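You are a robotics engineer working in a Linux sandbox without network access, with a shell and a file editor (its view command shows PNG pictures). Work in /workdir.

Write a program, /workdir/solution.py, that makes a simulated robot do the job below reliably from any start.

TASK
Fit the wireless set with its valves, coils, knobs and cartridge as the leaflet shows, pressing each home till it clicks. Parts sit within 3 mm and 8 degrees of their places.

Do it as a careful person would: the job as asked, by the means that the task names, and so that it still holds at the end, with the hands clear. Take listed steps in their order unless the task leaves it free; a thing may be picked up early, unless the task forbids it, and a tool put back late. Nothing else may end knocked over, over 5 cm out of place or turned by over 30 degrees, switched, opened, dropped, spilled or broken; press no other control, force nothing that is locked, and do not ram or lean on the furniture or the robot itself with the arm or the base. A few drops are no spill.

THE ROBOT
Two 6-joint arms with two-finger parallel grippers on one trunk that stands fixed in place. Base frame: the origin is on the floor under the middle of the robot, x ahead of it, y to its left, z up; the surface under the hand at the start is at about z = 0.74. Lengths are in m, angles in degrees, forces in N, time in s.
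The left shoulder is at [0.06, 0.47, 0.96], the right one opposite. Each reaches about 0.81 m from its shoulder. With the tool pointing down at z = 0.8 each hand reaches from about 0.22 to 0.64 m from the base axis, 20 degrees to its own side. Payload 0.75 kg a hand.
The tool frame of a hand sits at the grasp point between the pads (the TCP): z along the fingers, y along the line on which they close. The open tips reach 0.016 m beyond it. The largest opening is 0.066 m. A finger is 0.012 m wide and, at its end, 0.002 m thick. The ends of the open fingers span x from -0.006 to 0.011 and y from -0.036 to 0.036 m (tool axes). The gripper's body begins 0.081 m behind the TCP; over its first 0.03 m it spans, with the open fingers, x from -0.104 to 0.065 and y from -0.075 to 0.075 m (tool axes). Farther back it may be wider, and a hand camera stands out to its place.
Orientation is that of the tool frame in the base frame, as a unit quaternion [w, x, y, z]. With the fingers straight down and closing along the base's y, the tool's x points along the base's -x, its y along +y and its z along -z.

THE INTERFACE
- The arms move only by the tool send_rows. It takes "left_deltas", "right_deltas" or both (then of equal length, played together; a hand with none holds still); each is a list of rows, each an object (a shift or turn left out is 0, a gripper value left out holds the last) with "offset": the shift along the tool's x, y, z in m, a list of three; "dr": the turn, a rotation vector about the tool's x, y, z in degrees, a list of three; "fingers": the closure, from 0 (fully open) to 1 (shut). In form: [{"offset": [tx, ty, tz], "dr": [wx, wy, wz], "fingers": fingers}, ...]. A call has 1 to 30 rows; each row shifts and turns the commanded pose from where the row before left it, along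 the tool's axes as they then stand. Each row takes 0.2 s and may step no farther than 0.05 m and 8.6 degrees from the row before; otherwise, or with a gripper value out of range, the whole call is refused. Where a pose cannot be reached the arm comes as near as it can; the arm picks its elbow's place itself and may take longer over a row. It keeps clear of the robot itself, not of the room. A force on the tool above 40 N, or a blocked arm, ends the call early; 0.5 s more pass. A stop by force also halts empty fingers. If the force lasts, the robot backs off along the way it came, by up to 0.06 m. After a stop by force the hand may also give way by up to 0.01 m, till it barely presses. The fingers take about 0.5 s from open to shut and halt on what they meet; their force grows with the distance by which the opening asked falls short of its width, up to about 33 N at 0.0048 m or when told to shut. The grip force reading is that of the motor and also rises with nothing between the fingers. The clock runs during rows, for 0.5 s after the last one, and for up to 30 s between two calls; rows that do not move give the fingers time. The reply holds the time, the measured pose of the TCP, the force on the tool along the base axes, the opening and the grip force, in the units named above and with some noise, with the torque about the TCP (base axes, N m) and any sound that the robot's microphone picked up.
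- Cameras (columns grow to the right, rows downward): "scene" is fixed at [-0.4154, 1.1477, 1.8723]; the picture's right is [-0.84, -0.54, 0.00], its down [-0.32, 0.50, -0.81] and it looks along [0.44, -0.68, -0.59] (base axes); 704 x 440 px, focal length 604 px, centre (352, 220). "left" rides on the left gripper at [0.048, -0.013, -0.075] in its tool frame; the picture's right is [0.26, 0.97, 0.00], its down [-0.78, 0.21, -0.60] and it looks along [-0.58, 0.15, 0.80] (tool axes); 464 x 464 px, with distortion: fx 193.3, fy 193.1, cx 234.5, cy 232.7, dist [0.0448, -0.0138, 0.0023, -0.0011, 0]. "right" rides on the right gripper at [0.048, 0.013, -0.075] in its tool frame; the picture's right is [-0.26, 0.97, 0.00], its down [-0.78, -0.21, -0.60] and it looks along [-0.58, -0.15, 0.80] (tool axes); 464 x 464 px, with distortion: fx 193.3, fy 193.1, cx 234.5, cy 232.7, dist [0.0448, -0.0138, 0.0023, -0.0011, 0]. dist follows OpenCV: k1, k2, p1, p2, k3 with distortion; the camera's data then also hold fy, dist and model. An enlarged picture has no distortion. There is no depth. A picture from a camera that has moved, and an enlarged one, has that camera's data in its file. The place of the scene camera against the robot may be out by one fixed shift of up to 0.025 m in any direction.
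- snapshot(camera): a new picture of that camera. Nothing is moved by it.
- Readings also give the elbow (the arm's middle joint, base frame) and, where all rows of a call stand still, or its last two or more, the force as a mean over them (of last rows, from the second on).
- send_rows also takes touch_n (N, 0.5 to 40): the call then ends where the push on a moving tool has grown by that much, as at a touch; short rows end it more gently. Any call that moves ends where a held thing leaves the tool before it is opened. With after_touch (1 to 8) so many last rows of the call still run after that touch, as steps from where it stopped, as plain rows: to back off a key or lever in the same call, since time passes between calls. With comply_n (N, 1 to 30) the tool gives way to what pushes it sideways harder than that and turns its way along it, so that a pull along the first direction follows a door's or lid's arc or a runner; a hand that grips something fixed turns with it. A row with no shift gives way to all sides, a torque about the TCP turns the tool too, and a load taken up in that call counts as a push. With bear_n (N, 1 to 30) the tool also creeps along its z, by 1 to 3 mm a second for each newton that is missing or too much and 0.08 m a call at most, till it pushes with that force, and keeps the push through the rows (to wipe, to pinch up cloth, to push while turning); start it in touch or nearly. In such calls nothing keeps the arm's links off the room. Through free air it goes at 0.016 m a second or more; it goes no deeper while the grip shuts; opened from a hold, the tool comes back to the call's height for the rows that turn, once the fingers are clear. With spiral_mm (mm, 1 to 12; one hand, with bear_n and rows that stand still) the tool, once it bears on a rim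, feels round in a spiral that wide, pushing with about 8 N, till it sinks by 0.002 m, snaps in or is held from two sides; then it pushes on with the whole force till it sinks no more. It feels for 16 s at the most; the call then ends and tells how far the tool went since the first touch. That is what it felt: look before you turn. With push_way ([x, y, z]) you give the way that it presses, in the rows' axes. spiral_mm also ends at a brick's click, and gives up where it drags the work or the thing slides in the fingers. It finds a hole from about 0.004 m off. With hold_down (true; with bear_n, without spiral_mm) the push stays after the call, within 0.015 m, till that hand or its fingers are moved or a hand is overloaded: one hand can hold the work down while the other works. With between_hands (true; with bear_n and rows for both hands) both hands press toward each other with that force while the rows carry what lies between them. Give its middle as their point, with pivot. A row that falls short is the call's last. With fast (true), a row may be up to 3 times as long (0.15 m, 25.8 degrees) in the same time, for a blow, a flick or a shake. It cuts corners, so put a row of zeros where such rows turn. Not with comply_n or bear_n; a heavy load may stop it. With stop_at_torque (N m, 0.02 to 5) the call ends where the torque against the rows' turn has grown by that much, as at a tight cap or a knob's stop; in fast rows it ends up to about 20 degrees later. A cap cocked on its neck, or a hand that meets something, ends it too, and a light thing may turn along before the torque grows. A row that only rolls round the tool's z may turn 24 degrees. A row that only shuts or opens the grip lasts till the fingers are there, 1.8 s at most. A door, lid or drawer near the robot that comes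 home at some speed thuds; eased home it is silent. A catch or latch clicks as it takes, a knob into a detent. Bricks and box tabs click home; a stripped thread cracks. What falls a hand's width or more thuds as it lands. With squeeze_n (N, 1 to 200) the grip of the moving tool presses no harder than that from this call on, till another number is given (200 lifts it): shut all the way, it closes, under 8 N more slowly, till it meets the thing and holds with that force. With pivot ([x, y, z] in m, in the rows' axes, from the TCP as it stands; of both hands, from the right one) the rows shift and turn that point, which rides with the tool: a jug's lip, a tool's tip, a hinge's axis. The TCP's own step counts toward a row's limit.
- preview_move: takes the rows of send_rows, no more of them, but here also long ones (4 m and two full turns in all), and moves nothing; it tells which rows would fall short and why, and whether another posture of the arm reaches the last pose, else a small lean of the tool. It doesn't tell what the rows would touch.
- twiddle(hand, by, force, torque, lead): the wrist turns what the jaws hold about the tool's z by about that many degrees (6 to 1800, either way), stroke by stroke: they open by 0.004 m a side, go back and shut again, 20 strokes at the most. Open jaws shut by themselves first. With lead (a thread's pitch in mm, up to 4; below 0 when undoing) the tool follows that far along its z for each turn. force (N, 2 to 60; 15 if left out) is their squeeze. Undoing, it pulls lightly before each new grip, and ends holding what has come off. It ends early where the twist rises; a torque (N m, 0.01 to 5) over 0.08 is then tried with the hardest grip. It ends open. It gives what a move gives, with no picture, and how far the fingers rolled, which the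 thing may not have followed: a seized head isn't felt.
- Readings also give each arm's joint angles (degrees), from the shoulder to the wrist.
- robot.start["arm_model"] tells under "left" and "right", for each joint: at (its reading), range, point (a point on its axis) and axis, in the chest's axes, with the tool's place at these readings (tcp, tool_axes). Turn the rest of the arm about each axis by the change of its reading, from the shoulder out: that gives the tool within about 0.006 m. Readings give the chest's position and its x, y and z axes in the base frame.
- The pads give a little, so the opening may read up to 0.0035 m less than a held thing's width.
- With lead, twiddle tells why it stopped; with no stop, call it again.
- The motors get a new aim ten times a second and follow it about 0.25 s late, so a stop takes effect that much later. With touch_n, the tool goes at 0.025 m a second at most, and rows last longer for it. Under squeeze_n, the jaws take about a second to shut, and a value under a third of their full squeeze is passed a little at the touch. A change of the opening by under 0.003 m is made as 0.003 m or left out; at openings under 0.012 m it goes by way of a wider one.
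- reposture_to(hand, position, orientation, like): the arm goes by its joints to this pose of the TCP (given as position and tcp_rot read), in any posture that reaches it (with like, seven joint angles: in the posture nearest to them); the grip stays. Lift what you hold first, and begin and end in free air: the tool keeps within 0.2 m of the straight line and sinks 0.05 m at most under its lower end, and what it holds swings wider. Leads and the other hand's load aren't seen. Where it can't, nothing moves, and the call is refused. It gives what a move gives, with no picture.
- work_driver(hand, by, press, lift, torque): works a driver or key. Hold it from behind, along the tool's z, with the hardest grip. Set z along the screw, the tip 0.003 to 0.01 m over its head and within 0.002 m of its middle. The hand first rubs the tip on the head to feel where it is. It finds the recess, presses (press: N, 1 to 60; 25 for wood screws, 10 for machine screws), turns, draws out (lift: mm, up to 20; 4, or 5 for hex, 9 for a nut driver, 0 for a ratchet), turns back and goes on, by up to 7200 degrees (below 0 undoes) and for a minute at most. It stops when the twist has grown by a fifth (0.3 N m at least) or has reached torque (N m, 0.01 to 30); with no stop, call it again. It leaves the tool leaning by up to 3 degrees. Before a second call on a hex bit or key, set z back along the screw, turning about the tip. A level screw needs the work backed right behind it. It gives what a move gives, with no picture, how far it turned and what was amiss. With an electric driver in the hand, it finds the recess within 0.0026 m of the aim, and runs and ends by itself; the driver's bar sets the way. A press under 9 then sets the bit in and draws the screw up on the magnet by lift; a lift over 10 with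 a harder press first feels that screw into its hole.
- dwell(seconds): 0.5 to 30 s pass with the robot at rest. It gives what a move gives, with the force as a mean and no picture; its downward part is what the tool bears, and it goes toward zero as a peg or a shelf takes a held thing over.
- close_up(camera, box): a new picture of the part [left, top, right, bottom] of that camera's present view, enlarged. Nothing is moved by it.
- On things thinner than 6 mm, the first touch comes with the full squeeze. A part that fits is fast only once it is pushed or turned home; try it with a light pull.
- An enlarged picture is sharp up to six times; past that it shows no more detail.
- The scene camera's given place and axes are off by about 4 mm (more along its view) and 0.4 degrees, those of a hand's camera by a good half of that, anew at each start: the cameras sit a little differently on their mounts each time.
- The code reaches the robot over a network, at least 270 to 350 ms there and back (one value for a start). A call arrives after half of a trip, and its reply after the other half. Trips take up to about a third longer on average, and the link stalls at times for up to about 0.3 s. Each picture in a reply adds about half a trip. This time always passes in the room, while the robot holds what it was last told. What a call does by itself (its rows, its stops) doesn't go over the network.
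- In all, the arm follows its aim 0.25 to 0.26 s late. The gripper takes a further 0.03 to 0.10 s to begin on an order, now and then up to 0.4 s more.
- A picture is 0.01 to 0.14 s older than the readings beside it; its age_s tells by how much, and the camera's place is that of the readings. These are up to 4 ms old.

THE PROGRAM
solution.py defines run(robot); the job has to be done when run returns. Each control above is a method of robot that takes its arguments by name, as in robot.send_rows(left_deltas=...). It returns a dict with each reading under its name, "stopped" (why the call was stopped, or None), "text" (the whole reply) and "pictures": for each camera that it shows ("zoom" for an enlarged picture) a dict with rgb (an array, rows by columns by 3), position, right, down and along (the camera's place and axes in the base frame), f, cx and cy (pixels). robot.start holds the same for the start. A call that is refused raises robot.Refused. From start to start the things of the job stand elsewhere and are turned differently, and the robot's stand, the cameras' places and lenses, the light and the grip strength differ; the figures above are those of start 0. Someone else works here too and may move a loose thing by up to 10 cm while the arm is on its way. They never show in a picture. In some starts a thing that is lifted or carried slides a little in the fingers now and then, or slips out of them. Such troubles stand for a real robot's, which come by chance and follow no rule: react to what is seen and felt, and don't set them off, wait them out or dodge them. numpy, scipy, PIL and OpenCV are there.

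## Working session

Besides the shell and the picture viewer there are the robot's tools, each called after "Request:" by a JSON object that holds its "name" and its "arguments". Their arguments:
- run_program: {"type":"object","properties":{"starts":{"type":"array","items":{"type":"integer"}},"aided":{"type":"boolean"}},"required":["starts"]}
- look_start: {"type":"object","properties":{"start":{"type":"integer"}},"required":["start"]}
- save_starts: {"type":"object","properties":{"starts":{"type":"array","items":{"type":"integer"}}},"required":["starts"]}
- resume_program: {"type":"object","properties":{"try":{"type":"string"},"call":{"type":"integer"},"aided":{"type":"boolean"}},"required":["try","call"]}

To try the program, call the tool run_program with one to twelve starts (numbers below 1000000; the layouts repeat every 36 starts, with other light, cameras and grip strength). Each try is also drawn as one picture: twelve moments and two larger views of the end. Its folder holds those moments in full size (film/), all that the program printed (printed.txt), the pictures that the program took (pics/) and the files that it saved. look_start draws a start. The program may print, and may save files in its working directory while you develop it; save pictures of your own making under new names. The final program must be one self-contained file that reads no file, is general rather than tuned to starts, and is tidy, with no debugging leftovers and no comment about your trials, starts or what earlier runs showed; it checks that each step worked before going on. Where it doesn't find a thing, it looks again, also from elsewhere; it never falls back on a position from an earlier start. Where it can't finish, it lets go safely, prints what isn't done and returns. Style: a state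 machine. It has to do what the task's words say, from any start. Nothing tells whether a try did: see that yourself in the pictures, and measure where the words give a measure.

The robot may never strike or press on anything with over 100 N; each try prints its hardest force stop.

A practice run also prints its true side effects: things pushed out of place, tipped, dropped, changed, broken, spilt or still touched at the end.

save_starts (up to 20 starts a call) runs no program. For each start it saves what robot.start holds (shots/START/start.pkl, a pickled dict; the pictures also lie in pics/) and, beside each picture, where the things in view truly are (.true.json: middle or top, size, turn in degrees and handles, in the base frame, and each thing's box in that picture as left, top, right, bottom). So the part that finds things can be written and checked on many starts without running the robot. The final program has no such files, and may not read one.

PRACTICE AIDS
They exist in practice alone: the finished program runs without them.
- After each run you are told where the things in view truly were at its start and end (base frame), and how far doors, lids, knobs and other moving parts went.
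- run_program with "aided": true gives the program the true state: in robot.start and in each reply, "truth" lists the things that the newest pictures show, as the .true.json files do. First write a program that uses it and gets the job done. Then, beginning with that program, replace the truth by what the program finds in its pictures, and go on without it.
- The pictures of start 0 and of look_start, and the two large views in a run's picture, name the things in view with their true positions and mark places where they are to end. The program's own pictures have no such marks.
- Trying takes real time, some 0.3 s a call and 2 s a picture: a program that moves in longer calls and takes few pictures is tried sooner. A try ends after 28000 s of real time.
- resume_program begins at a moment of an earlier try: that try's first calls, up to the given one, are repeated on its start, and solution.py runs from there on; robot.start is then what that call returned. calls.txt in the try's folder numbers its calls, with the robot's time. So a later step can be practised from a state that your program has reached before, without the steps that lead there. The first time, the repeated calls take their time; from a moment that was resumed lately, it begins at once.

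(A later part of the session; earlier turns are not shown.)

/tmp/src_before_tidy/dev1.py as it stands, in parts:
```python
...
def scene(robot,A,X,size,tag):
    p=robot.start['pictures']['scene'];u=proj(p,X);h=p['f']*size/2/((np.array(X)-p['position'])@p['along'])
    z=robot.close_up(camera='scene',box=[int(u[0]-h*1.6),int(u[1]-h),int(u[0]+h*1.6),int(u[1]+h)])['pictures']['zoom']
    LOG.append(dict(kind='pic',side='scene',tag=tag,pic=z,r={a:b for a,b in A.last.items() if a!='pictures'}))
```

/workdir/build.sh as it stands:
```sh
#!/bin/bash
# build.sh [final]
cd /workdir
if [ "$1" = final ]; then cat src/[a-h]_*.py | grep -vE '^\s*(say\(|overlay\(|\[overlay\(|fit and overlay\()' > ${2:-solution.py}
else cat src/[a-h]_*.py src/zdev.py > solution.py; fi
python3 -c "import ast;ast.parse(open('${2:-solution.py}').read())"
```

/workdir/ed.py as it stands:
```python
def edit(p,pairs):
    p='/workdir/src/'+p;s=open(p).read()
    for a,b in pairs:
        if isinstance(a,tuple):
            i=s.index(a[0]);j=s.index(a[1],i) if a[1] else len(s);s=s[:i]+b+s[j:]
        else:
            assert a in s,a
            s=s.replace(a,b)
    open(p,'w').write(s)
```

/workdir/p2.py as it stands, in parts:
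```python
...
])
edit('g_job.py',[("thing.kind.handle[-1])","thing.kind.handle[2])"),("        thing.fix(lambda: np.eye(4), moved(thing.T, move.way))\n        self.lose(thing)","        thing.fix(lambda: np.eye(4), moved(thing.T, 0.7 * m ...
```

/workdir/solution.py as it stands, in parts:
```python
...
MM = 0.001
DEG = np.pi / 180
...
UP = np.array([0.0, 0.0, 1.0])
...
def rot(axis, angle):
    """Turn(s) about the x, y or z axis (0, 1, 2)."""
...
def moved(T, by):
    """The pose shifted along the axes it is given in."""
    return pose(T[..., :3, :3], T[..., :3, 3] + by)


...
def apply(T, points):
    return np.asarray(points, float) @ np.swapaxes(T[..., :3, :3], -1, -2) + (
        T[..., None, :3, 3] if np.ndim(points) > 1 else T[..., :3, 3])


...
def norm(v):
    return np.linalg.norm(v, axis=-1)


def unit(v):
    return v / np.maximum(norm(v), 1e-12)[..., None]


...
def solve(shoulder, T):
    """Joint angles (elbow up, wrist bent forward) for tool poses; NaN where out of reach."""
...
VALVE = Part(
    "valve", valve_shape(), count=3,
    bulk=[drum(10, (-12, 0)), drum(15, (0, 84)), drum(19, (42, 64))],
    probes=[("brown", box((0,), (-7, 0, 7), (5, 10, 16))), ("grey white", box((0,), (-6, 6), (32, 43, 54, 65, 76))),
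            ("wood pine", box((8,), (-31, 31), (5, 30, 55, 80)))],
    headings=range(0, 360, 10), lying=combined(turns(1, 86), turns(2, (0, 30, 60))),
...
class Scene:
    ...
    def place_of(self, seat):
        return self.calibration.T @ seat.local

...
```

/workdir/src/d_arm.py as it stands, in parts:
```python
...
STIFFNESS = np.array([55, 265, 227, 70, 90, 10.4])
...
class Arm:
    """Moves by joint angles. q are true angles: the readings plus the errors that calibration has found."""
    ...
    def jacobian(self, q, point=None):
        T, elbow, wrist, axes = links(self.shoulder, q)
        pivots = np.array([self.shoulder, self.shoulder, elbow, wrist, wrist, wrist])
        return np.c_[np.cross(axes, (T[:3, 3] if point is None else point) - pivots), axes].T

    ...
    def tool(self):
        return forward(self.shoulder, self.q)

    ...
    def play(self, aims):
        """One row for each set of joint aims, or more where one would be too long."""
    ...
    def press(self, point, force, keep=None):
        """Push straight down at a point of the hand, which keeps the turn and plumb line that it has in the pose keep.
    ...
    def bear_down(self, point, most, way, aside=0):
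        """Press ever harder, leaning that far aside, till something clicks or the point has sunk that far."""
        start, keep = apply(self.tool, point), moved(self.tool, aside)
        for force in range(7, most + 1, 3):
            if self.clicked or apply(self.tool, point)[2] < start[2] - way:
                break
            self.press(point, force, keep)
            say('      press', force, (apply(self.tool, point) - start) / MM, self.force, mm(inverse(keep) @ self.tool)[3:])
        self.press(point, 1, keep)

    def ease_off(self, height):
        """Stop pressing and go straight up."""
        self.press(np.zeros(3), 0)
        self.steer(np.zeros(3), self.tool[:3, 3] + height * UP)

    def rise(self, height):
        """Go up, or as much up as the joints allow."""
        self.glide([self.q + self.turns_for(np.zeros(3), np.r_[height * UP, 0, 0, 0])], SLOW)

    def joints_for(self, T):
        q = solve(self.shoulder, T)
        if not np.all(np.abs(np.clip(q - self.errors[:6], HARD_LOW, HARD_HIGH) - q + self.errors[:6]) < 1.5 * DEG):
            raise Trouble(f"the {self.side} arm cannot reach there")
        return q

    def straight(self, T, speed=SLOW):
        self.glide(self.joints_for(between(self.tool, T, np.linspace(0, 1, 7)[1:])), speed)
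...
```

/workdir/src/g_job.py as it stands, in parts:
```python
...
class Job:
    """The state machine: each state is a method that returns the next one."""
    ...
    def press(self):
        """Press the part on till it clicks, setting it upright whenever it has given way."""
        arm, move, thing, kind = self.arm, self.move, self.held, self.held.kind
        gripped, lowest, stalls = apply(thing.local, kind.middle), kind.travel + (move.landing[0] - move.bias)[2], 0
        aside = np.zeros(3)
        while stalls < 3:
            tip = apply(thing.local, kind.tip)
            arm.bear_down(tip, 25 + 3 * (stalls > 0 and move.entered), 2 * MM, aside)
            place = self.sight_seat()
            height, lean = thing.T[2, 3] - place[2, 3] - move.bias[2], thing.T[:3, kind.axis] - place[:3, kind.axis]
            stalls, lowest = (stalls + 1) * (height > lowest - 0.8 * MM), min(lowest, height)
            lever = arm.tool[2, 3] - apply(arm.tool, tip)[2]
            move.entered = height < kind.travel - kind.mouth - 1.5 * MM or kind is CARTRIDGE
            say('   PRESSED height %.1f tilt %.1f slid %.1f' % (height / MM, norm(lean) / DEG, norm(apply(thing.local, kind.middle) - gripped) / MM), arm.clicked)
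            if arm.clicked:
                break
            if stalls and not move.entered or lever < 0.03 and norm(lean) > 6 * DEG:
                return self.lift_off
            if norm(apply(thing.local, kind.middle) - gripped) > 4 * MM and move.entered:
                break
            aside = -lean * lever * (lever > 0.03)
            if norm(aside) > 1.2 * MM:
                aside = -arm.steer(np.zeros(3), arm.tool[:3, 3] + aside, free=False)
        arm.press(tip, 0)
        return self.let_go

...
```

Request:
{"name": "run_program", "arguments": {"starts": [19,25,28,12], "aided": true}}

```text
start 19: the program ran to its end; ended at 654 s after 463 calls; force stops 0; side effects: none; picture: runs/051_start19/film.png
truly, at the start (base frame, m): wireless set middle [0.44, -0.046, 0.782], turned -90.0 degrees; radio valve middle [0.602, -0.254, 0.758], turned -35.0 degrees; radio valve middle [0.4, -0.453, 0.757], turned 152.0 degrees; radio valve middle [0.591, -0.452, 0.758], turned -56.0 degrees; red coil middle [0.347, 0.321, 0.749], turned -138.0 degrees; green coil middle [0.604, 0.368, 0.749], turned -33.0 degrees; tuning knob middle [0.263, 0.171, 0.751], turned 147.0 degrees; tuning knob middle [0.489, 0.452, 0.751], turned 177.0 degrees; yellow cartridge middle [0.453, -0.546, 0.746], turned -25.0 degrees; cartridge rest middle [0.38, -0.346, 0.746], turned -90.0 degrees; valve block middle [0.49, -0.381, 0.752], turned -90.0 degrees; coil block middle [0.586, 0.274, 0.752], turned -61.0 degrees; leaflet middle [0.763, -0.054, 0.873], turned -89.0 degrees
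truly, at the end (base frame, m): wireless set middle [0.44, -0.046, 0.782], turned -90.0 degrees; radio valve middle [0.492, -0.098, 0.858], turned 180.0 degrees; radio valve middle [0.49, -0.176, 0.857], turned 90.0 degrees; radio valve middle [0.49, -0.026, 0.857], turned -180.0 degrees; red coil middle [0.347, 0.321, 0.749], turned -138.0 degrees; green coil middle [0.604, 0.368, 0.749], turned -33.0 degrees; tuning knob middle [0.263, 0.171, 0.751], turned 147.0 degrees; tuning knob middle [0.489, 0.452, 0.751], turned 177.0 degrees; yellow cartridge middle [0.453, -0.546, 0.746], turned -25.0 degrees; cartridge rest middle [0.38, -0.346, 0.746], turned -90.0 degrees
[ 490. -176.  857.] tilt 0 [0.807, 0.907] tcp r,t,z [-0.1 -0.1 -5.4] [3.4 5.2 0. ] w 34.9 True
released   [ 490. -176.  857.] tilt 0 [0.807, 0.907] tcp r,t,z [-1.6 -1.1 46.4] [ 1.  -0.1 -5.1] w 49.9 True
VALVE right radial [6.9 7.2] lever 65 tilt 50 closing [7.2 6.9 0. ] keep [ 1.4 -0.8 -0. ]
click      [490. -26. 857.] tilt 0 [0.807, 0.907] tcp r,t,z [ 0.5 -0.3 -4.3] [ 2.6  3.5 -2.2] w 36.5 True
  return   [490. -26. 857.] tilt 0 [0.807, 0.907] tcp r,t,z [ 0.6 -0.3 -4.3] [ 0.6 -1.1 -2.7] w 36.5 True
 perturb   [489. -25. 857.] tilt 1 [0.807, 0.908] tcp r,t,z [ 0.4  1.1 -3.9] [ 0.5 -1.1 -1.4] w 36.5 True
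  hold     [489. -25. 857.] tilt 1 [0.807, 0.908] tcp r,t,z [ 0.5  1.1 -4. ] [ 3.4  3.9 -1.8] w 36.5 True
 perturb   [490. -25. 857.] tilt 1 [0.807, 0.908] tcp r,t,z [ 1.6  0.2 -3.7] [-0.7 -2.9 -1.2] w 36.5 True
  stir12   [490. -26. 857.] tilt 0 [0.807, 0.907] tcp r,t,z [ 0.6 -0.2 -4.3] [-0.4 -2.  -2.6] w 36.5 True
 perturb   [489. -26. 857.] tilt 1 [0.807, 0.908] tcp r,t,z [-0.2  0.6 -3.8] [ 2.8  2.1 -1.5] w 36.5 True
  stir6    [490. -26. 857.] tilt 0 [0.807, 0.907] tcp r,t,z [ 0.5 -0.4 -4.2] [ 0.8 -0.3 -3. ] w 36.5 True
released   [490. -26. 857.] tilt 0 [0.807, 0.907] tcp r,t,z [ 0.2 -0.4 48.9] [ 0.1  1.3 -4.5] w 50.6 True
VALVE right radial [7.5 6.6] lever 67 tilt 51 closing [6.7 7.4 0.1] keep [ 0.5  1.1 -0. ]
click      [ 490. -101.  857.] tilt 0 [0.807, 0.907] tcp r,t,z [-0.1  0.6 -4.6] [ 0.   0.  -0.4] w 36.5 True
  return   [ 490. -101.  857.] tilt 0 [0.807, 0.907] tcp r,t,z [ 0.2  0.8 -4.6] [-1.9 -3.9  0.3] w 36.5 True
 perturb   [491. -99. 858.] tilt 3 [0.807, 0.909] tcp r,t,z [ 3.1  1.3 -3.8] [-3.5 -4.8  2.8] w 36.5 True
  stir6    [491. -99. 858.] tilt 3 [0.806, 0.909] tcp r,t,z [ 3.3  1.8 -3.6] [-3.8 -7.2 -0.6] w 36.5 True
 perturb   [490. -99. 858.] tilt 3 [0.807, 0.909] tcp r,t,z [ 2.8  2.3 -3.5] [-1.5 -3.   0.2] w 36.5 True
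  stir12   [491. -99. 858.] tilt 2 [0.807, 0.909] tcp r,t,z [ 3.   1.6 -3.7] [-1.2 -3.2 -0.2] w 36.5 True
 perturb   [493. -98. 858.] tilt 5 [0.806, 0.91] tcp r,t,z [ 5.6  1.  -3.2] [-3.1 -4.7  1.4] w 36.5 True
  hold     [492. -98. 858.] tilt 5 [0.806, 0.91] tcp r,t,z [ 5.7  1.3 -3.1] [-1.7 -3.1  0.1] w 36.5 True
released   [492. -98. 858.] tilt 5 [0.806, 0.91] tcp r,t,z [ 6.6  1.5 46.2] [ 0.1  0.3 -3.6] w 50.6 True
Not done: a cartridge is not pressed home.
Not done: a knob is not pressed home.
Not done: a knob is not pressed home.
Not done: a red coil is not pressed home.
Not done: a green coil is not pressed home.

start 25: the program ran to its end; ended at 652 s after 458 calls; force stops 0; side effects: none; picture: runs/051_start25/film.png
truly, at the start (base frame, m): wireless set middle [0.429, -0.141, 0.782], turned -92.0 degrees; radio valve middle [0.394, -0.519, 0.758], turned -110.0 degrees; radio valve middle [0.287, -0.405, 0.758], turned 169.0 degrees; radio valve middle [0.586, -0.331, 0.758], turned -157.0 degrees; red coil middle [0.576, -0.091, 0.749], turned -46.0 degrees; green coil middle [0.356, 0.296, 0.749], turned -61.0 degrees; tuning knob middle [0.611, 0.111, 0.751], turned 66.0 degrees; tuning knob middle [0.31, 0.175, 0.751], turned 157.0 degrees; yellow cartridge middle [0.399, -0.397, 0.746], turned -165.0 degrees; coil block middle [0.495, 0.164, 0.752], turned -90.0 degrees; cartridge rest middle [0.38, -0.446, 0.746], turned -90.0 degrees; valve block middle [0.49, -0.481, 0.752], turned -90.0 degrees
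truly, at the end (base frame, m): wireless set middle [0.429, -0.141, 0.782], turned -92.0 degrees; radio valve middle [0.473, -0.273, 0.858], turned 88.0 degrees; radio valve middle [0.477, -0.198, 0.857], turned 178.0 degrees; radio valve middle [0.479, -0.122, 0.857], turned -92.0 degrees; red coil middle [0.576, -0.091, 0.749], turned -46.0 degrees; green coil middle [0.356, 0.296, 0.749], turned -61.0 degrees; tuning knob middle [0.611, 0.111, 0.751], turned 66.0 degrees; tuning knob middle [0.31, 0.175, 0.751], turned 157.0 degrees; yellow cartridge middle [0.399, -0.397, 0.746], turned -165.0 degrees; cartridge rest middle [0.38, -0.446, 0.746], turned -90.0 degrees
0.8 -1.3 -6.7] [ 1.6 -0.4 -1.1] w 35.0 True
released   [ 479. -122.  857.] tilt 0 [0.807, 0.907] tcp r,t,z [ 0.2 -1.8 47. ] [ 0.1  0.3 -4.6] w 50.0 True
VALVE right radial [9.1 4.2] lever 66 tilt 60 closing [-5.9  8.1  0.1] keep [ 0.6 -0.7  0. ]
click      [ 474. -273.  857.] tilt 1 [0.807, 0.908] tcp r,t,z [-0.4 -0.2 -4.4] [-0.8  0.1  0.2] w 35.0 True
  stir12   [ 474. -272.  857.] tilt 1 [0.807, 0.908] tcp r,t,z [-0.1 -0.  -4.8] [ 1.9  0.5 -2.8] w 34.8 True
 perturb   [ 475. -272.  857.] tilt 0 [0.807, 0.907] tcp r,t,z [ 1.1 -0.3 -4.7] [-0.5 -0.2  0.3] w 34.8 True
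  hold     [ 475. -272.  857.] tilt 0 [0.807, 0.907] tcp r,t,z [ 0.8 -0.4 -4.8] [ 2.5 -0.2 -0.7] w 34.8 True
 perturb   [ 473. -274.  858.] tilt 2 [0.807, 0.909] tcp r,t,z [-1.6 -1.  -4. ] [ 2.2  0.7 -2. ] w 34.8 True
  return   [ 474. -272.  857.] tilt 0 [0.807, 0.907] tcp r,t,z [ 0.5 -0.2 -4.6] [ 3.1  1.3 -2.6] w 34.8 True
 perturb   [ 473. -274.  858.] tilt 3 [0.806, 0.909] tcp r,t,z [-2.6 -1.5 -3.8] [ 5.3  1.6 -3.4] w 34.5 True
  stir6    [ 473. -273.  858.] tilt 3 [0.806, 0.909] tcp r,t,z [-2.7 -0.5 -4. ] [ 4.5  1.1 -3.3] w 34.5 True
released   [ 473. -273.  858.] tilt 3 [0.806, 0.909] tcp r,t,z [-3.8  0.7 51.3] [ 0.3  0.5 -5. ] w 49.5 True
VALVE right radial [8.4 5.4] lever 66 tilt 58 closing [ 3.1  9.5 -0. ] keep [-0.9 -1.9 -0.3]
click      [ 476. -197.  857.] tilt 2 [0.807, 0.908] tcp r,t,z [-1.7 -0.4 -4.5] [-0.   1.2 -0.1] w 35.2 True
  stir6    [ 477. -197.  857.] tilt 0 [0.807, 0.907] tcp r,t,z [-0.8 -1.7 -5.3] [-0.3  1.1 -0.2] w 35.2 True
 perturb   [ 479. -196.  858.] tilt 3 [0.806, 0.909] tcp r,t,z [ 2.5 -1.5 -4.7] [-2.8  0.2  3.5] w 35.0 True
  stir12   [ 478. -197.  857.] tilt 1 [0.807, 0.908] tcp r,t,z [ 1.3 -1.8 -6. ] [-1.5  0.5  1.3] w 35.0 True
 perturb   [ 475. -197.  858.] tilt 3 [0.807, 0.909] tcp r,t,z [-2.8 -0.3 -5.3] [ 2.2  1.8 -0.9] w 35.0 True
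  hold     [ 475. -198.  858.] tilt 2 [0.807, 0.908] tcp r,t,z [-2.1 -0.8 -5.9] [0.1 1.2 0.6] w 35.0 True
 perturb   [ 475. -197.  858.] tilt 3 [0.807, 0.909] tcp r,t,z [-2.1  0.1 -5.3] [0.2 0.4 0.6] w 35.0 True
  return   [ 477. -198.  857.] tilt 0 [0.807, 0.907] tcp r,t,z [-0.7 -2.  -6.3] [-0.1  1.5 -0.9] w 35.0 True
released   [ 477. -198.  857.] tilt 0 [0.807, 0.907] tcp r,t,z [-2.4 -4.5 47.6] [ 0.2  0.2 -4.8] w 50.0 True
Not done: a cartridge is not pressed home.
Not done: a knob is not pressed home.
Not done: a knob is not pressed home.
Not done: a red coil is not pressed home.
Not done: a green coil is not pressed home.

start 28: the program ran to its end; ended at 653 s after 469 calls; force stops 0; side effects: none; picture: runs/051_start28/film.png
truly, at the start (base frame, m): wireless set middle [0.471, -0.133, 0.782], turned -95.0 degrees; radio valve middle [0.325, -0.499, 0.758], turned 165.0 degrees; radio valve middle [0.303, -0.411, 0.758], turned 106.0 degrees; radio valve middle [0.358, -0.57, 0.757], turned -123.0 degrees; red coil middle [0.594, 0.103, 0.749], turned 139.0 degrees; green coil middle [0.591, 0.253, 0.749], turned 2.0 degrees; tuning knob middle [0.277, 0.269, 0.751], turned -62.0 degrees; tuning knob middle [0.316, 0.157, 0.751], turned 88.0 degrees; yellow cartridge middle [0.296, -0.208, 0.746], turned -95.0 degrees; cartridge rest middle [0.38, -0.446, 0.746], turned -90.0 degrees; coil block middle [0.491, 0.164, 0.752], turned -95.0 degrees; valve block middle [0.49, -0.481, 0.752], turned -90.0 degrees; leaflet middle [0.711, -0.229, 0.873], turned -89.0 degrees
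truly, at the end (base frame, m): wireless set middle [0.471, -0.133, 0.782], turned -95.0 degrees; radio valve middle [0.515, -0.193, 0.857], turned -95.0 degrees; radio valve middle [0.509, -0.267, 0.857], turned -95.0 degrees; radio valve middle [0.522, -0.118, 0.857], turned -5.0 degrees; red coil middle [0.594, 0.103, 0.749], turned 139.0 degrees; green coil middle [0.591, 0.253, 0.749], turned 2.0 degrees; tuning knob middle [0.277, 0.269, 0.751], turned -62.0 degrees; tuning knob middle [0.316, 0.157, 0.751], turned 88.0 degrees; yellow cartridge middle [0.296, -0.208, 0.746], turned -95.0 degrees; cartridge rest middle [0.38, -0.446, 0.746], turned -90.0 degrees
t,z [ 0.  -3.5 -7. ] [5.4 0.9 1.7] w 35.4 True
released   [ 522. -118.  857.] tilt 0 [0.807, 0.907] tcp r,t,z [-1.9 -2.2 40.6] [-1.5  0.4 -4. ] w 50.6 True
VALVE right radial [8.6 5.1] lever 63 tilt 49 closing [-9.6  2.9 -0.2] keep [ 2.3 -2.7 -0.1]
click      [ 515. -192.  858.] tilt 2 [0.807, 0.908] tcp r,t,z [ 1.3 -0.4 -4.5] [ 1.7 -0.2 -1.2] w 33.9 True
  return   [ 516. -193.  857.] tilt 0 [0.807, 0.907] tcp r,t,z [ 2.1 -2.1 -5.6] [ 0.9 -0.1 -1.3] w 33.7 True
 perturb   [ 516. -192.  857.] tilt 0 [0.807, 0.907] tcp r,t,z [ 2.3 -1.6 -5.5] [ 1.8  0.1 -0.8] w 33.7 True
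  hold     [ 516. -193.  857.] tilt 0 [0.807, 0.907] tcp r,t,z [ 2.1 -2.  -5.6] [ 6.5  0.7 -0.5] w 33.7 True
 perturb   [ 517. -192.  857.] tilt 1 [0.807, 0.908] tcp r,t,z [ 3.5 -2.5 -5.3] [-0.9  0.2 -0.5] w 33.7 True
  stir12   [ 516. -193.  857.] tilt 0 [0.807, 0.907] tcp r,t,z [ 2.3 -1.9 -7.4] [ 0.2  0.2 -1.2] w 33.2 True
 perturb   [ 516. -193.  857.] tilt 0 [0.807, 0.907] tcp r,t,z [ 2.4 -2.3 -7.3] [ 4.   1.5 -0.6] w 33.2 True
  stir6    [ 516. -193.  857.] tilt 0 [0.807, 0.907] tcp r,t,z [ 2.3 -1.8 -7.8] [ 6.1  1.8 -0.5] w 33.2 True
released   [ 516. -193.  857.] tilt 0 [0.807, 0.907] tcp r,t,z [ 1.5 -0.7 46. ] [-1.  -0.2 -4.6] w 50.2 True
VALVE right radial [9.2 4. ] lever 67 tilt 50 closing [-9.6  2.8 -0.2] keep [ 1.8 -1.4 -0.1]
click      [ 509. -267.  857.] tilt 1 [0.807, 0.908] tcp r,t,z [ 0.6 -0.3 -4.5] [ 1.2 -0.1  0.2] w 35.6 True
  return   [ 509. -267.  857.] tilt 1 [0.807, 0.908] tcp r,t,z [ 0.6 -0.4 -4.6] [4.7 0.3 0.5] w 35.6 True
 perturb   [ 509. -267.  857.] tilt 1 [0.807, 0.908] tcp r,t,z [ 1.1 -0.  -4.5] [6.6 0.1 2.5] w 35.6 True
  stir6    [ 509. -267.  857.] tilt 1 [0.807, 0.908] tcp r,t,z [ 0.8 -0.7 -4.7] [ 1.9  0.  -0.4] w 35.6 True
 perturb   [ 509. -268.  857.] tilt 1 [0.807, 0.908] tcp r,t,z [ 0.7 -1.3 -4.6] [7.  0.1 2.4] w 35.6 True
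  stir12   [ 509. -267.  857.] tilt 0 [0.807, 0.907] tcp r,t,z [ 1.2 -1.2 -5.2] [ 6.6  0.1 -0.3] w 35.6 True
 perturb   [ 510. -267.  857.] tilt 1 [0.807, 0.908] tcp r,t,z [ 2.4 -0.7 -5. ] [ 5.1 -0.9  2. ] w 35.6 True
  hold     [ 509. -267.  857.] tilt 0 [0.807, 0.907] tcp r,t,z [ 1.5 -1.3 -5.3] [ 5.2  0.8 -0.8] w 35.6 True
released   [ 509. -267.  857.] tilt 0 [0.807, 0.907] tcp r,t,z [-0.3 -0.4 47.7] [-0.7 -0.9 -4. ] w 49.7 True
Not done: a cartridge is not pressed home.
Not done: a knob is not pressed home.
Not done: a knob is not pressed home.
Not done: a red coil is not pressed home.
Not done: a green coil is not pressed home.

start 12: the program ran to its end; ended at 658 s after 456 calls; force stops 0; side effects: none; picture: runs/051_start12/film.png
truly, at the start (base frame, m): wireless set middle [0.48, -0.095, 0.782], turned -87.0 degrees; radio valve middle [0.342, -0.444, 0.758], turned 91.0 degrees; radio valve middle [0.328, -0.322, 0.758], turned 133.0 degrees; radio valve middle [0.607, -0.486, 0.763], turned -24.0 degrees; red coil middle [0.56, 0.119, 0.774], turned 93.0 degrees; green coil middle [0.437, 0.335, 0.749], turned 15.0 degrees; tuning knob middle [0.337, 0.26, 0.751], turned -169.0 degrees; tuning knob middle [0.449, 0.188, 0.751], turned -47.0 degrees; yellow cartridge middle [0.7, -0.362, 0.746], turned 75.0 degrees; cartridge rest middle [0.43, -0.396, 0.746], turned -90.0 degrees; valve block middle [0.525, -0.438, 0.752], turned -85.0 degrees; coil block middle [0.585, 0.225, 0.752], turned -93.0 degrees
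truly, at the end (base frame, m): wireless set middle [0.48, -0.095, 0.782], turned -87.0 degrees; radio valve middle [0.533, -0.148, 0.857], turned -87.0 degrees; radio valve middle [0.53, -0.072, 0.858], turned -177.0 degrees; radio valve middle [0.537, -0.222, 0.857], turned -177.0 degrees; red coil middle [0.56, 0.119, 0.774], turned 93.0 degrees; green coil middle [0.437, 0.335, 0.749], turned 15.0 degrees; tuning knob middle [0.337, 0.26, 0.751], turned -169.0 degrees; tuning knob middle [0.449, 0.188, 0.751], turned -47.0 degrees; yellow cartridge middle [0.7, -0.362, 0.746], turned 75.0 degrees; cartridge rest middle [0.43, -0.396, 0.746], turned -90.0 degrees
4.4  0.2 -5.4] [-0.4  0.5  0.2] w 35.3 True
released   [531. -71. 858.] tilt 3 [0.806, 0.909] tcp r,t,z [ 4.7 -0.9 46. ] [ 0.   0.  -3.3] w 50.3 True
VALVE right radial [8.3 5.6] lever 68 tilt 51 closing [-9.6  2.7  0.4] keep [-0.6 -2.1 -1.7]
click      [ 533. -147.  857.] tilt 1 [0.807, 0.908] tcp r,t,z [-0.6 -0.7 -5.4] [ 0.6 -0.1 -1.3] w 35.6 True
  return   [ 533. -148.  857.] tilt 0 [0.807, 0.907] tcp r,t,z [-0.8 -1.6 -5.9] [ 0.9  0.4 -0.9] w 35.6 True
 perturb   [ 533. -147.  857.] tilt 1 [0.807, 0.907] tcp r,t,z [-0.4 -1.6 -5.7] [-4.7 -1.1 -0.5] w 35.6 True
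  hold     [ 533. -148.  857.] tilt 0 [0.807, 0.907] tcp r,t,z [-0.6 -1.8 -5.9] [ 0.5  0.2 -0.6] w 35.6 True
 perturb   [ 535. -147.  858.] tilt 2 [0.807, 0.909] tcp r,t,z [ 1.9 -2.3 -5.5] [-9.8 -3.  -0.3] w 35.6 True
  stir12   [ 533. -148.  857.] tilt 0 [0.807, 0.907] tcp r,t,z [-0.6 -1.6 -8. ] [ 0.2 -0.2 -0.9] w 35.4 True
 perturb   [ 533. -148.  857.] tilt 1 [0.807, 0.907] tcp r,t,z [-0.5 -2.2 -7.8] [ 0.2  0.2 -0.3] w 35.4 True
  stir6    [ 533. -148.  857.] tilt 0 [0.807, 0.907] tcp r,t,z [-0.6 -1.5 -8.2] [-6.  -1.4 -2.1] w 35.3 True
released   [ 533. -148.  857.] tilt 0 [0.807, 0.907] tcp r,t,z [-0.1 -0.8 44.3] [ 1.7  0.7 -4.7] w 50.3 True
VALVE right radial [8.9 4.5] lever 67 tilt 51 closing [6.3 7.8 0.1] keep [-0.1  0.1  0. ]
click      [ 535. -222.  858.] tilt 2 [0.807, 0.908] tcp r,t,z [-0.9  0.1 -5.6] [ 0.9 -0.6 -1.4] w 35.6 True
  return   [ 536. -222.  857.] tilt 1 [0.807, 0.908] tcp r,t,z [-0.3 -0.2 -6.1] [ 0.3 -1.1 -1.9] w 35.6 True
 perturb   [ 537. -221.  857.] tilt 1 [0.807, 0.908] tcp r,t,z [ 1.4  0.2 -6.2] [-0.3 -1.3  2. ] w 35.4 True
  stir6    [ 536. -222.  857.] tilt 0 [0.807, 0.907] tcp r,t,z [ 1.1 -1.5 -6.8] [-0.3 -1.4 -0.4] w 35.1 True
 perturb   [ 536. -222.  857.] tilt 1 [0.807, 0.907] tcp r,t,z [ 0.4 -1.2 -6.5] [-0.  -2.2 -1.2] w 35.1 True
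  stir12   [ 536. -222.  857.] tilt 0 [0.807, 0.907] tcp r,t,z [ 0.8 -1.6 -7.6] [ 0.2 -1.4 -1.6] w 35.0 True
 perturb   [ 538. -222.  858.] tilt 2 [0.807, 0.908] tcp r,t,z [ 3.3 -1.2 -7. ] [-0.   0.2  0.3] w 35.0 True
  hold     [ 537. -222.  857.] tilt 1 [0.807, 0.908] tcp r,t,z [ 2.2 -0.9 -7.3] [ 0.6 -1.8 -1.9] w 34.9 True
released   [ 537. -222.  857.] tilt 1 [0.807, 0.908] tcp r,t,z [ 0.8 -0.7 45.6] [-0.7  0.  -3.3] w 49.8 True
Not done: a cartridge is not pressed home.
Not done: a knob is not pressed home.
Not done: a knob is not pressed home.
Not done: a red coil is not pressed home.
Not done: a green coil is not pressed home.
```

```bash
cd /workdir && for s in 19 25 28 12; do grep -v "Not done" runs/051_start$s/printed.txt | sed -E 's/\[0\.80[0-9], (0\.9[0-9]*)\]/\1/; s/ w .*//; s/tcp r,t,z//' | cut -c1-110 | head -19 | head -10; done
```

```text
VALVE right radial [8.2 5.7] lever 66 tilt 60 closing [ 9.2  3.9 -0.2] keep [ 0.3 -0.   0. ]
click      [ 490. -176.  857.] tilt 0 0.907  [-0.1 -0.2 -4.4] [1.8 1.8 0.4]
  stir6    [ 490. -176.  857.] tilt 0 0.907  [-0.1 -0.2 -4.5] [ 0.8 -0.4 -1.3]
 perturb   [ 490. -176.  857.] tilt 1 0.907  [ 0.7 -0.  -4.1] [-0.6 -1.9  0.7]
  return   [ 490. -176.  857.] tilt 0 0.907  [-0.2 -0.5 -4.4] [ 1.7  1.8 -0.8]
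 perturb   [ 490. -176.  857.] tilt 0 0.907  [-0.2 -0.6 -4.4] [-0.4 -0.7  0. ]
  hold     [ 490. -176.  857.] tilt 0 0.907  [-0.3 -0.6 -4.4] [1.5 2.6 0.1]
 perturb   [ 491. -176.  857.] tilt 1 0.908  [ 1.4 -0.2 -4.3] [0.9 3.9 2.6]
  stir12   [ 490. -176.  857.] tilt 0 0.907  [-0.1 -0.1 -5.4] [3.4 5.2 0. ]
released   [ 490. -176.  857.] tilt 0 0.907  [-1.6 -1.1 46.4] [ 1.  -0.1 -5.1]
VALVE right radial [7.8 6.3] lever 65 tilt 70 closing [-9.3  3.7  0.3] keep [-0.1 -1.4 -0.1]
click      [ 479. -122.  857.] tilt 1 0.907  [ 0.2 -1.  -5.6] [-5.8 -1.3  0.1]
  stir6    [ 479. -122.  857.] tilt 0 0.907  [ 0.1 -1.3 -5.8] [-0.2 -1.1 -0.3]
 perturb   [ 480. -122.  857.] tilt 1 0.908  [ 0.4 -1.  -5.6] [-5.2 -1.3  1.1]
  stir12   [ 479. -122.  857.] tilt 0 0.907  [-0.3 -1.5 -7.1] [ 0.6 -1.1 -0.5]
 perturb   [ 480. -123.  857.] tilt 2 0.908  [-0.4 -3.4 -6.4] [-1.4 -0.8  0.4]
  return   [ 479. -122.  857.] tilt 0 0.907  [-0.3 -1.4 -6.9] [ 0.1 -1.  -0.3]
 perturb   [ 479. -123.  857.] tilt 0 0.907  [-1.1 -1.5 -6.6] [-3.6 -1.   0.2]
  hold     [ 479. -122.  857.] tilt 0 0.907  [-0.8 -1.3 -6.7] [ 1.6 -0.4 -1.1]
released   [ 479. -122.  857.] tilt 0 0.907  [ 0.2 -1.8 47. ] [ 0.1  0.3 -4.6]
VALVE right radial [8.1 5.9] lever 67 tilt 52 closing [-9.   4.4  0.3] keep [ 0.4 -3.9  0. ]
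click      [ 521. -116.  858.] tilt 2 0.909  [ 0.2 -0.7 -4.5] [-1.1 -1.5  2.3]
  stir6    [ 521. -117.  857.] tilt 2 0.908  [-0.4 -1.7 -5.2] [-1.2 -1.8  2.5]
 perturb   [ 522. -117.  857.] tilt 2 0.908  [ 0.5 -1.4 -5. ] [ 4.9 -0.4  4.8]
  return   [ 521. -117.  857.] tilt 1 0.908  [-0.6 -2.2 -5. ] [-0.4 -1.3  1.5]
 perturb   [ 522. -118.  857.] tilt 1 0.908  [-0.3 -2.6 -5. ] [4.  0.3 3. ]
  hold     [ 522. -118.  857.] tilt 1 0.907  [-0.5 -3.  -5.8] [5.  1.  1.8]
 perturb   [ 523. -117.  857.] tilt 1 0.908  [ 1.5 -2.8 -5.5] [6.2 0.  5. ]
  stir12   [ 522. -118.  857.] tilt 0 0.907  [ 0.  -3.5 -7. ] [5.4 0.9 1.7]
released   [ 522. -118.  857.] tilt 0 0.907  [-1.9 -2.2 40.6] [-1.5  0.4 -4. ]
VALVE right radial [7.7 6.4] lever 68 tilt 58 closing [4.1 9.1 0.4] keep [-0.7  1.   0. ]
click      [528. -73. 857.] tilt 1 0.908  [-1.   0.5 -4.3] [ 0.7  0.3 -1.5]
  stir6    [529. -73. 857.] tilt 1 0.908  [-0.1 -0.4 -4.6] [0.  1.2 1.2]
 perturb   [530. -73. 857.] tilt 1 0.908  [ 1.1 -0.3 -4.6] [-0.3  0.9  2.6]
  return   [530. -73. 857.] tilt 1 0.908  [ 0.3 -0.5 -4.7] [-0.8  1.5  1.6]
 perturb   [529. -73. 857.] tilt 1 0.908  [ 0.2 -0.4 -4.4] [-1.   0.5  2.4]
  hold     [529. -73. 857.] tilt 0 0.907  [ 0.8 -0.1 -5.1] [-1.9 -0.1  1.2]
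 perturb   [532. -71. 858.] tilt 4 0.91  [ 5.  -1.1 -4. ] [-2.2 -1.1  3.3]
  stir12   [531. -71. 858.] tilt 3 0.909  [ 4.4  0.2 -5.4] [-0.4  0.5  0.2]
released   [531. -71. 858.] tilt 3 0.909  [ 4.7 -0.9 46. ] [ 0.   0.  -3.3]
```

```bash
cd /workdir && python3 - <<'E'
from ed import edit
edit('d_arm.py',[
('''        self.press(point, 1, keep)

''','''        self.press(point, 1, keep)
        return keep

    def settle(self, point, force, keep):
        """Lead the hand back to the pose keep, then press in a shrinking circle, so that a held part stands flat."""
        floor = self.tool[2, 3] - 3 * MM
        for stroke in range(3):
            if self.tool[2, 3] < floor:
                break
            self.press(point, force, moved(keep, keep[:3, 3] - self.tool[:3, 3]))
            say('SETTLE', stroke)
            if stroke == 2:
                J = self.jacobian(self.q, apply(self.tool, point))[:2]
                circle = rot(2, np.arange(24) * 45 * DEG)[:, :2, 0] * np.linspace(12 * MM, 0, 24)[:, None]
                self.play(self.aim + circle @ np.linalg.solve(J / STIFFNESS @ J.T, J / STIFFNESS))
        self.press(point, 1)

''')])
edit('g_job.py',[
("            arm.bear_down(tip, 25 + 3","            keep = arm.bear_down(tip, 25 + 3"),
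('''        arm.press(tip, 0)
        return self.let_go''','''        if arm.clicked and kind is VALVE:
            arm.settle(tip, 21, keep)
        arm.press(tip, 0)
        return self.let_go''')])
E
cat > src/x6.py <<'E'

STEPS=[(VALVE,)]
_bear=Arm.bear_down
def bear(self,point,most,way,aside=0):
    self.before=self.tool;return _bear(self,point,most,way,aside)
Arm.bear_down=bear
JOB=[]
_init=Job.__init__
def init(self,robot): _init(self,robot);JOB.append(self)
Job.__init__=init
def truth(label):
    self=JOB[0];arm=self.arm
    seat=self.scene.place_of(self.move.seat)[:3,3];radial=unit((seat-arm.shoulder)*(1,1,0));B=np.array([radial,np.cross(UP,radial),UP])
    T=arm.robot.snapshot(camera=arm.side)['truth'];T=T['things'] if isinstance(T,dict) else T
    vs=[t for t in T if 'valve' in t['name'] and 'block' not in t['name']]
    t=min(vs,key=lambda t:norm(np.array(t['centre'])-seat))
    say('TRUTH %-8s'%label,np.array(t['centre'])*1000,'tilt',t['tilt'],t['foot_top_z'][1],B@(arm.tool[:3,3]-arm.before[:3,3])/MM,arm.clicked)
    return B
_say=say
def say(*a):
    _say(*a)
    if a[0]=='SETTLE' and a[1]==2: truth('returned')
_settle=Arm.settle
def settle(self,point,force,keep):
    B=truth('click');say('TRUTH keep',self.side,B@(keep[:3,3]-self.before[:3,3])/MM)
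    _settle(self,point,force,keep);truth('stirred')
Arm.settle=settle
_let=Job.let_go
def let_go(self):
    s=_let(self);truth('released');return s
Job.let_go=let_go
Job.inspect=lambda self:self.finish
def print(*a,_p=print,**k):
    if not str(a[0]).startswith('Not done'): _p(*a,**k)
E
./build.sh; cat src/x6.py >> solution.py; python3 -c "import ast;ast.parse(open('solution.py').read())"
```

```text
(no output)
```

Request:
{"name": "run_program", "arguments": {"starts": [48,54,55,61,64,18,26,31], "aided": true}}

```text
start 48: the program ran to its end; ended at 917 s after 714 calls; force stops 0; side effects: none; picture: runs/052_start48/film.png
truly, at the start (base frame, m): wireless set middle [0.48, -0.095, 0.782], turned -87.0 degrees; radio valve middle [0.342, -0.444, 0.758], turned 91.0 degrees; radio valve middle [0.328, -0.322, 0.758], turned 133.0 degrees; radio valve middle [0.607, -0.486, 0.763], turned -24.0 degrees; red coil middle [0.56, 0.119, 0.774], turned 93.0 degrees; green coil middle [0.437, 0.335, 0.749], turned 15.0 degrees; tuning knob middle [0.337, 0.26, 0.751], turned -169.0 degrees; tuning knob middle [0.449, 0.188, 0.751], turned -47.0 degrees; yellow cartridge middle [0.7, -0.362, 0.746], turned 75.0 degrees; coil block middle [0.585, 0.225, 0.752], turned -93.0 degrees; cartridge rest middle [0.43, -0.396, 0.746], turned -90.0 degrees; valve block middle [0.525, -0.438, 0.752], turned -85.0 degrees
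truly, at the end (base frame, m): wireless set middle [0.48, -0.095, 0.782], turned -87.0 degrees; radio valve middle [0.533, -0.147, 0.857], turned -177.0 degrees; radio valve middle [0.529, -0.073, 0.857], turned -177.0 degrees; radio valve middle [0.536, -0.222, 0.857], turned 93.0 degrees; red coil middle [0.56, 0.119, 0.774], turned 93.0 degrees; green coil middle [0.437, 0.335, 0.749], turned 15.0 degrees; tuning knob middle [0.337, 0.26, 0.751], turned -169.0 degrees; tuning knob middle [0.449, 0.188, 0.751], turned -47.0 degrees; yellow cartridge middle [0.7, -0.362, 0.746], turned 75.0 degrees; cartridge rest middle [0.43, -0.396, 0.746], turned -90.0 degrees

start 54: the program ran to its end; ended at 752 s after 539 calls; force stops 0; side effects: none; picture: runs/052_start54/film.png
truly, at the start (base frame, m): wireless set middle [0.373, -0.07, 0.782], turned -90.0 degrees; radio valve middle [0.492, -0.564, 0.758], turned 177.0 degrees; radio valve middle [0.261, -0.409, 0.758], turned 110.0 degrees; radio valve middle [0.384, -0.577, 0.758], turned -146.0 degrees; red coil middle [0.539, -0.136, 0.749], turned 102.0 degrees; green coil middle [0.529, 0.224, 0.749], turned 27.0 degrees; tuning knob middle [0.328, 0.253, 0.751], turned -176.0 degrees; tuning knob middle [0.406, 0.371, 0.751], turned -2.0 degrees; yellow cartridge middle [0.616, -0.365, 0.746], turned -147.0 degrees; cartridge rest middle [0.331, -0.396, 0.746], turned -91.0 degrees; valve block middle [0.427, -0.458, 0.752], turned -82.0 degrees; coil block middle [0.445, 0.214, 0.752], turned -90.0 degrees; leaflet middle [0.702, -0.073, 0.873], turned -91.0 degrees
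truly, at the end (base frame, m): wireless set middle [0.373, -0.07, 0.782], turned -90.0 degrees; radio valve middle [0.423, -0.125, 0.857], turned 180.0 degrees; radio valve middle [0.423, -0.05, 0.857], turned 180.0 degrees; radio valve middle [0.423, -0.2, 0.857], turned -90.0 degrees; red coil middle [0.539, -0.136, 0.749], turned 102.0 degrees; green coil middle [0.529, 0.224, 0.749], turned 27.0 degrees; tuning knob middle [0.328, 0.253, 0.751], turned -176.0 degrees; tuning knob middle [0.406, 0.371, 0.751], turned -2.0 degrees; yellow cartridge middle [0.616, -0.365, 0.746], turned -147.0 degrees; cartridge rest middle [0.331, -0.396, 0.746], turned -91.0 degrees; valve block middle [0.427, -0.458, 0.752], turned -82.0 degrees; coil block middle [0.445, 0.214, 0.752], turned -90.0 degrees

start 55: the program ran to its end; ended at 496 s after 385 calls; force stops 0; side effects: none; picture: runs/052_start55/film.png
truly, at the start (base frame, m): wireless set middle [0.44, -0.046, 0.782], turned -90.0 degrees; radio valve middle [0.602, -0.254, 0.758], turned -35.0 degrees; radio valve middle [0.4, -0.453, 0.757], turned 152.0 degrees; radio valve middle [0.591, -0.452, 0.758], turned -56.0 degrees; red coil middle [0.347, 0.32, 0.749], turned -138.0 degrees; green coil middle [0.604, 0.368, 0.749], turned -33.0 degrees; tuning knob middle [0.263, 0.171, 0.751], turned 147.0 degrees; tuning knob middle [0.489, 0.452, 0.751], turned 177.0 degrees; yellow cartridge middle [0.453, -0.546, 0.746], turned -25.0 degrees; cartridge rest middle [0.38, -0.346, 0.746], turned -90.0 degrees; valve block middle [0.49, -0.381, 0.752], turned -90.0 degrees; coil block middle [0.586, 0.274, 0.752], turned -61.0 degrees
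truly, at the end (base frame, m): wireless set middle [0.44, -0.046, 0.782], turned -90.0 degrees; radio valve middle [0.49, -0.101, 0.857], turned 180.0 degrees; radio valve middle [0.49, -0.176, 0.857], turned 90.0 degrees; radio valve middle [0.49, -0.026, 0.857], turned 180.0 degrees; red coil middle [0.347, 0.32, 0.749], turned -138.0 degrees; green coil middle [0.604, 0.368, 0.749], turned -33.0 degrees; tuning knob middle [0.263, 0.171, 0.751], turned 147.0 degrees; tuning knob middle [0.489, 0.452, 0.751], turned 177.0 degrees; yellow cartridge middle [0.453, -0.546, 0.746], turned -25.0 degrees; cartridge rest middle [0.38, -0.346, 0.746], turned -90.0 degrees

start 61: the program ran to its end; ended at 488 s after 357 calls; force stops 0; side effects: none; picture: runs/052_start61/film.png
truly, at the start (base frame, m): wireless set middle [0.429, -0.141, 0.782], turned -92.0 degrees; radio valve middle [0.394, -0.519, 0.758], turned -110.0 degrees; radio valve middle [0.287, -0.405, 0.758], turned 169.0 degrees; radio valve middle [0.586, -0.331, 0.758], turned -157.0 degrees; red coil middle [0.576, -0.091, 0.749], turned -46.0 degrees; green coil middle [0.356, 0.296, 0.749], turned -61.0 degrees; tuning knob middle [0.611, 0.111, 0.751], turned 66.0 degrees; tuning knob middle [0.31, 0.175, 0.751], turned 157.0 degrees; yellow cartridge middle [0.399, -0.397, 0.746], turned -165.0 degrees; coil block middle [0.495, 0.164, 0.752], turned -90.0 degrees; cartridge rest middle [0.38, -0.446, 0.746], turned -90.0 degrees; valve block middle [0.49, -0.481, 0.752], turned -90.0 degrees
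truly, at the end (base frame, m): wireless set middle [0.429, -0.141, 0.782], turned -92.0 degrees; radio valve middle [0.475, -0.272, 0.857], turned -2.0 degrees; radio valve middle [0.477, -0.197, 0.857], turned 178.0 degrees; radio valve middle [0.479, -0.122, 0.857], turned 178.0 degrees; red coil middle [0.576, -0.091, 0.749], turned -46.0 degrees; green coil middle [0.356, 0.296, 0.749], turned -61.0 degrees; tuning knob middle [0.611, 0.111, 0.751], turned 66.0 degrees; tuning knob middle [0.31, 0.175, 0.751], turned 157.0 degrees; yellow cartridge middle [0.399, -0.397, 0.746], turned -165.0 degrees; cartridge rest middle [0.38, -0.446, 0.746], turned -90.0 degrees

start 64: the program ran to its end; ended at 1026 s after 791 calls; force stops 0; side effects: none; picture: runs/052_start64/film.png
truly, at the start (base frame, m): wireless set middle [0.471, -0.133, 0.782], turned -95.0 degrees; radio valve middle [0.325, -0.499, 0.758], turned 165.0 degrees; radio valve middle [0.303, -0.411, 0.758], turned 106.0 degrees; radio valve middle [0.358, -0.57, 0.757], turned -123.0 degrees; red coil middle [0.594, 0.103, 0.749], turned 139.0 degrees; green coil middle [0.591, 0.253, 0.749], turned 2.0 degrees; tuning knob middle [0.277, 0.269, 0.751], turned -62.0 degrees; tuning knob middle [0.316, 0.157, 0.751], turned 88.0 degrees; yellow cartridge middle [0.296, -0.208, 0.746], turned -95.0 degrees; coil block middle [0.491, 0.164, 0.752], turned -95.0 degrees; cartridge rest middle [0.38, -0.446, 0.746], turned -90.0 degrees; leaflet middle [0.711, -0.229, 0.873], turned -89.0 degrees; valve block middle [0.49, -0.481, 0.752], turned -90.0 degrees
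truly, at the end (base frame, m): wireless set middle [0.471, -0.133, 0.782], turned -95.0 degrees; radio valve middle [0.516, -0.193, 0.857], turned -95.0 degrees; radio valve middle [0.51, -0.267, 0.857], turned 175.0 degrees; radio valve middle [0.522, -0.118, 0.857], turned -5.0 degrees; red coil middle [0.594, 0.103, 0.749], turned 139.0 degrees; green coil middle [0.591, 0.253, 0.749], turned 2.0 degrees; tuning knob middle [0.277, 0.269, 0.751], turned -62.0 degrees; tuning knob middle [0.316, 0.157, 0.751], turned 88.0 degrees; yellow cartridge middle [0.296, -0.208, 0.746], turned -95.0 degrees; cartridge rest middle [0.38, -0.446, 0.746], turned -90.0 degrees

start 18: the program ran to its end; ended at 744 s after 527 calls; force stops 0; side effects: none; picture: runs/052_start18/film.png
truly, at the start (base frame, m): wireless set middle [0.373, -0.07, 0.782], turned -90.0 degrees; radio valve middle [0.492, -0.564, 0.758], turned 177.0 degrees; radio valve middle [0.261, -0.409, 0.758], turned 110.0 degrees; radio valve middle [0.384, -0.577, 0.758], turned -146.0 degrees; red coil middle [0.539, -0.136, 0.749], turned 102.0 degrees; green coil middle [0.529, 0.224, 0.749], turned 27.0 degrees; tuning knob middle [0.328, 0.253, 0.751], turned -176.0 degrees; tuning knob middle [0.406, 0.371, 0.751], turned -2.0 degrees; yellow cartridge middle [0.616, -0.365, 0.746], turned -147.0 degrees; coil block middle [0.445, 0.214, 0.752], turned -90.0 degrees; cartridge rest middle [0.331, -0.396, 0.746], turned -91.0 degrees; valve block middle [0.427, -0.458, 0.752], turned -82.0 degrees; leaflet middle [0.702, -0.073, 0.873], turned -91.0 degrees
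truly, at the end (base frame, m): wireless set middle [0.373, -0.07, 0.782], turned -90.0 degrees; radio valve middle [0.423, -0.05, 0.857], turned -90.0 degrees; radio valve middle [0.423, -0.2, 0.857], turned 180.0 degrees; radio valve middle [0.423, -0.125, 0.857], turned 180.0 degrees; red coil middle [0.539, -0.136, 0.749], turned 102.0 degrees; green coil middle [0.529, 0.224, 0.749], turned 27.0 degrees; tuning knob middle [0.328, 0.253, 0.751], turned -176.0 degrees; tuning knob middle [0.406, 0.371, 0.751], turned -2.0 degrees; yellow cartridge middle [0.616, -0.365, 0.746], turned -147.0 degrees; cartridge rest middle [0.331, -0.396, 0.746], turned -91.0 degrees; valve block middle [0.426, -0.458, 0.752], turned -82.0 degrees; coil block middle [0.445, 0.214, 0.752], turned -90.0 degrees

start 26: the program ran to its end; ended at 657 s after 471 calls; force stops 0; side effects: none; picture: runs/052_start26/film.png
truly, at the start (base frame, m): wireless set middle [0.473, -0.079, 0.782], turned -91.0 degrees; radio valve middle [0.634, -0.555, 0.758], turned -2.0 degrees; radio valve middle [0.378, -0.359, 0.759], turned -39.0 degrees; radio valve middle [0.429, -0.528, 0.758], turned -113.0 degrees; red coil middle [0.567, 0.327, 0.749], turned 148.0 degrees; green coil middle [0.656, 0.243, 0.749], turned 33.0 degrees; tuning knob middle [0.462, 0.193, 0.751], turned 58.0 degrees; tuning knob middle [0.298, 0.202, 0.751], turned 0.0 degrees; yellow cartridge middle [0.666, -0.356, 0.746], turned 41.0 degrees; cartridge rest middle [0.433, -0.398, 0.746], turned -91.0 degrees; coil block middle [0.564, 0.222, 0.752], turned -95.0 degrees
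truly, at the end (base frame, m): wireless set middle [0.473, -0.079, 0.782], turned -91.0 degrees; radio valve middle [0.523, -0.06, 0.857], turned 179.0 degrees; radio valve middle [0.52, -0.209, 0.857], turned 89.0 degrees; radio valve middle [0.522, -0.135, 0.857], turned 179.0 degrees; red coil middle [0.567, 0.327, 0.749], turned 148.0 degrees; green coil middle [0.656, 0.243, 0.749], turned 33.0 degrees; tuning knob middle [0.462, 0.193, 0.751], turned 58.0 degrees; tuning knob middle [0.298, 0.202, 0.751], turned 0.0 degrees; yellow cartridge middle [0.666, -0.356, 0.746], turned 41.0 degrees; cartridge rest middle [0.434, -0.398, 0.746], turned -91.0 degrees

start 31: the program ran to its end; ended at 512 s after 379 calls; force stops 0; side effects: none; picture: runs/052_start31/film.png
truly, at the start (base frame, m): wireless set middle [0.418, -0.053, 0.782], turned -96.0 degrees; radio valve middle [0.368, -0.419, 0.758], turned 177.0 degrees; radio valve middle [0.447, -0.571, 0.758], turned 80.0 degrees; radio valve middle [0.335, -0.495, 0.758], turned 126.0 degrees; red coil middle [0.423, 0.359, 0.749], turned -108.0 degrees; green coil middle [0.342, 0.379, 0.749], turned -102.0 degrees; tuning knob middle [0.217, 0.199, 0.751], turned 42.0 degrees; tuning knob middle [0.309, 0.292, 0.751], turned 23.0 degrees; yellow cartridge middle [0.217, -0.342, 0.746], turned 23.0 degrees; cartridge rest middle [0.33, -0.346, 0.746], turned -90.0 degrees; valve block middle [0.434, -0.434, 0.752], turned -96.0 degrees; coil block middle [0.511, 0.34, 0.752], turned -69.0 degrees; leaflet middle [0.696, 0.018, 0.873], turned -95.0 degrees
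truly, at the end (base frame, m): wireless set middle [0.418, -0.053, 0.782], turned -96.0 degrees; radio valve middle [0.454, -0.188, 0.857], turned 174.0 degrees; radio valve middle [0.47, -0.039, 0.857], turned 174.0 degrees; radio valve middle [0.461, -0.114, 0.857], turned 174.0 degrees; red coil middle [0.423, 0.359, 0.749], turned -108.0 degrees; green coil middle [0.342, 0.379, 0.749], turned -102.0 degrees; tuning knob middle [0.217, 0.199, 0.751], turned 42.0 degrees; tuning knob middle [0.309, 0.292, 0.751], turned 23.0 degrees; yellow cartridge middle [0.217, -0.342, 0.746], turned 23.0 degrees; cartridge rest middle [0.33, -0.346, 0.746], turned -90.0 degrees; valve block middle [0.434, -0.432, 0.752], turned -96.0 degrees; coil block middle [0.511, 0.34, 0.752], turned -69.0 degrees
```

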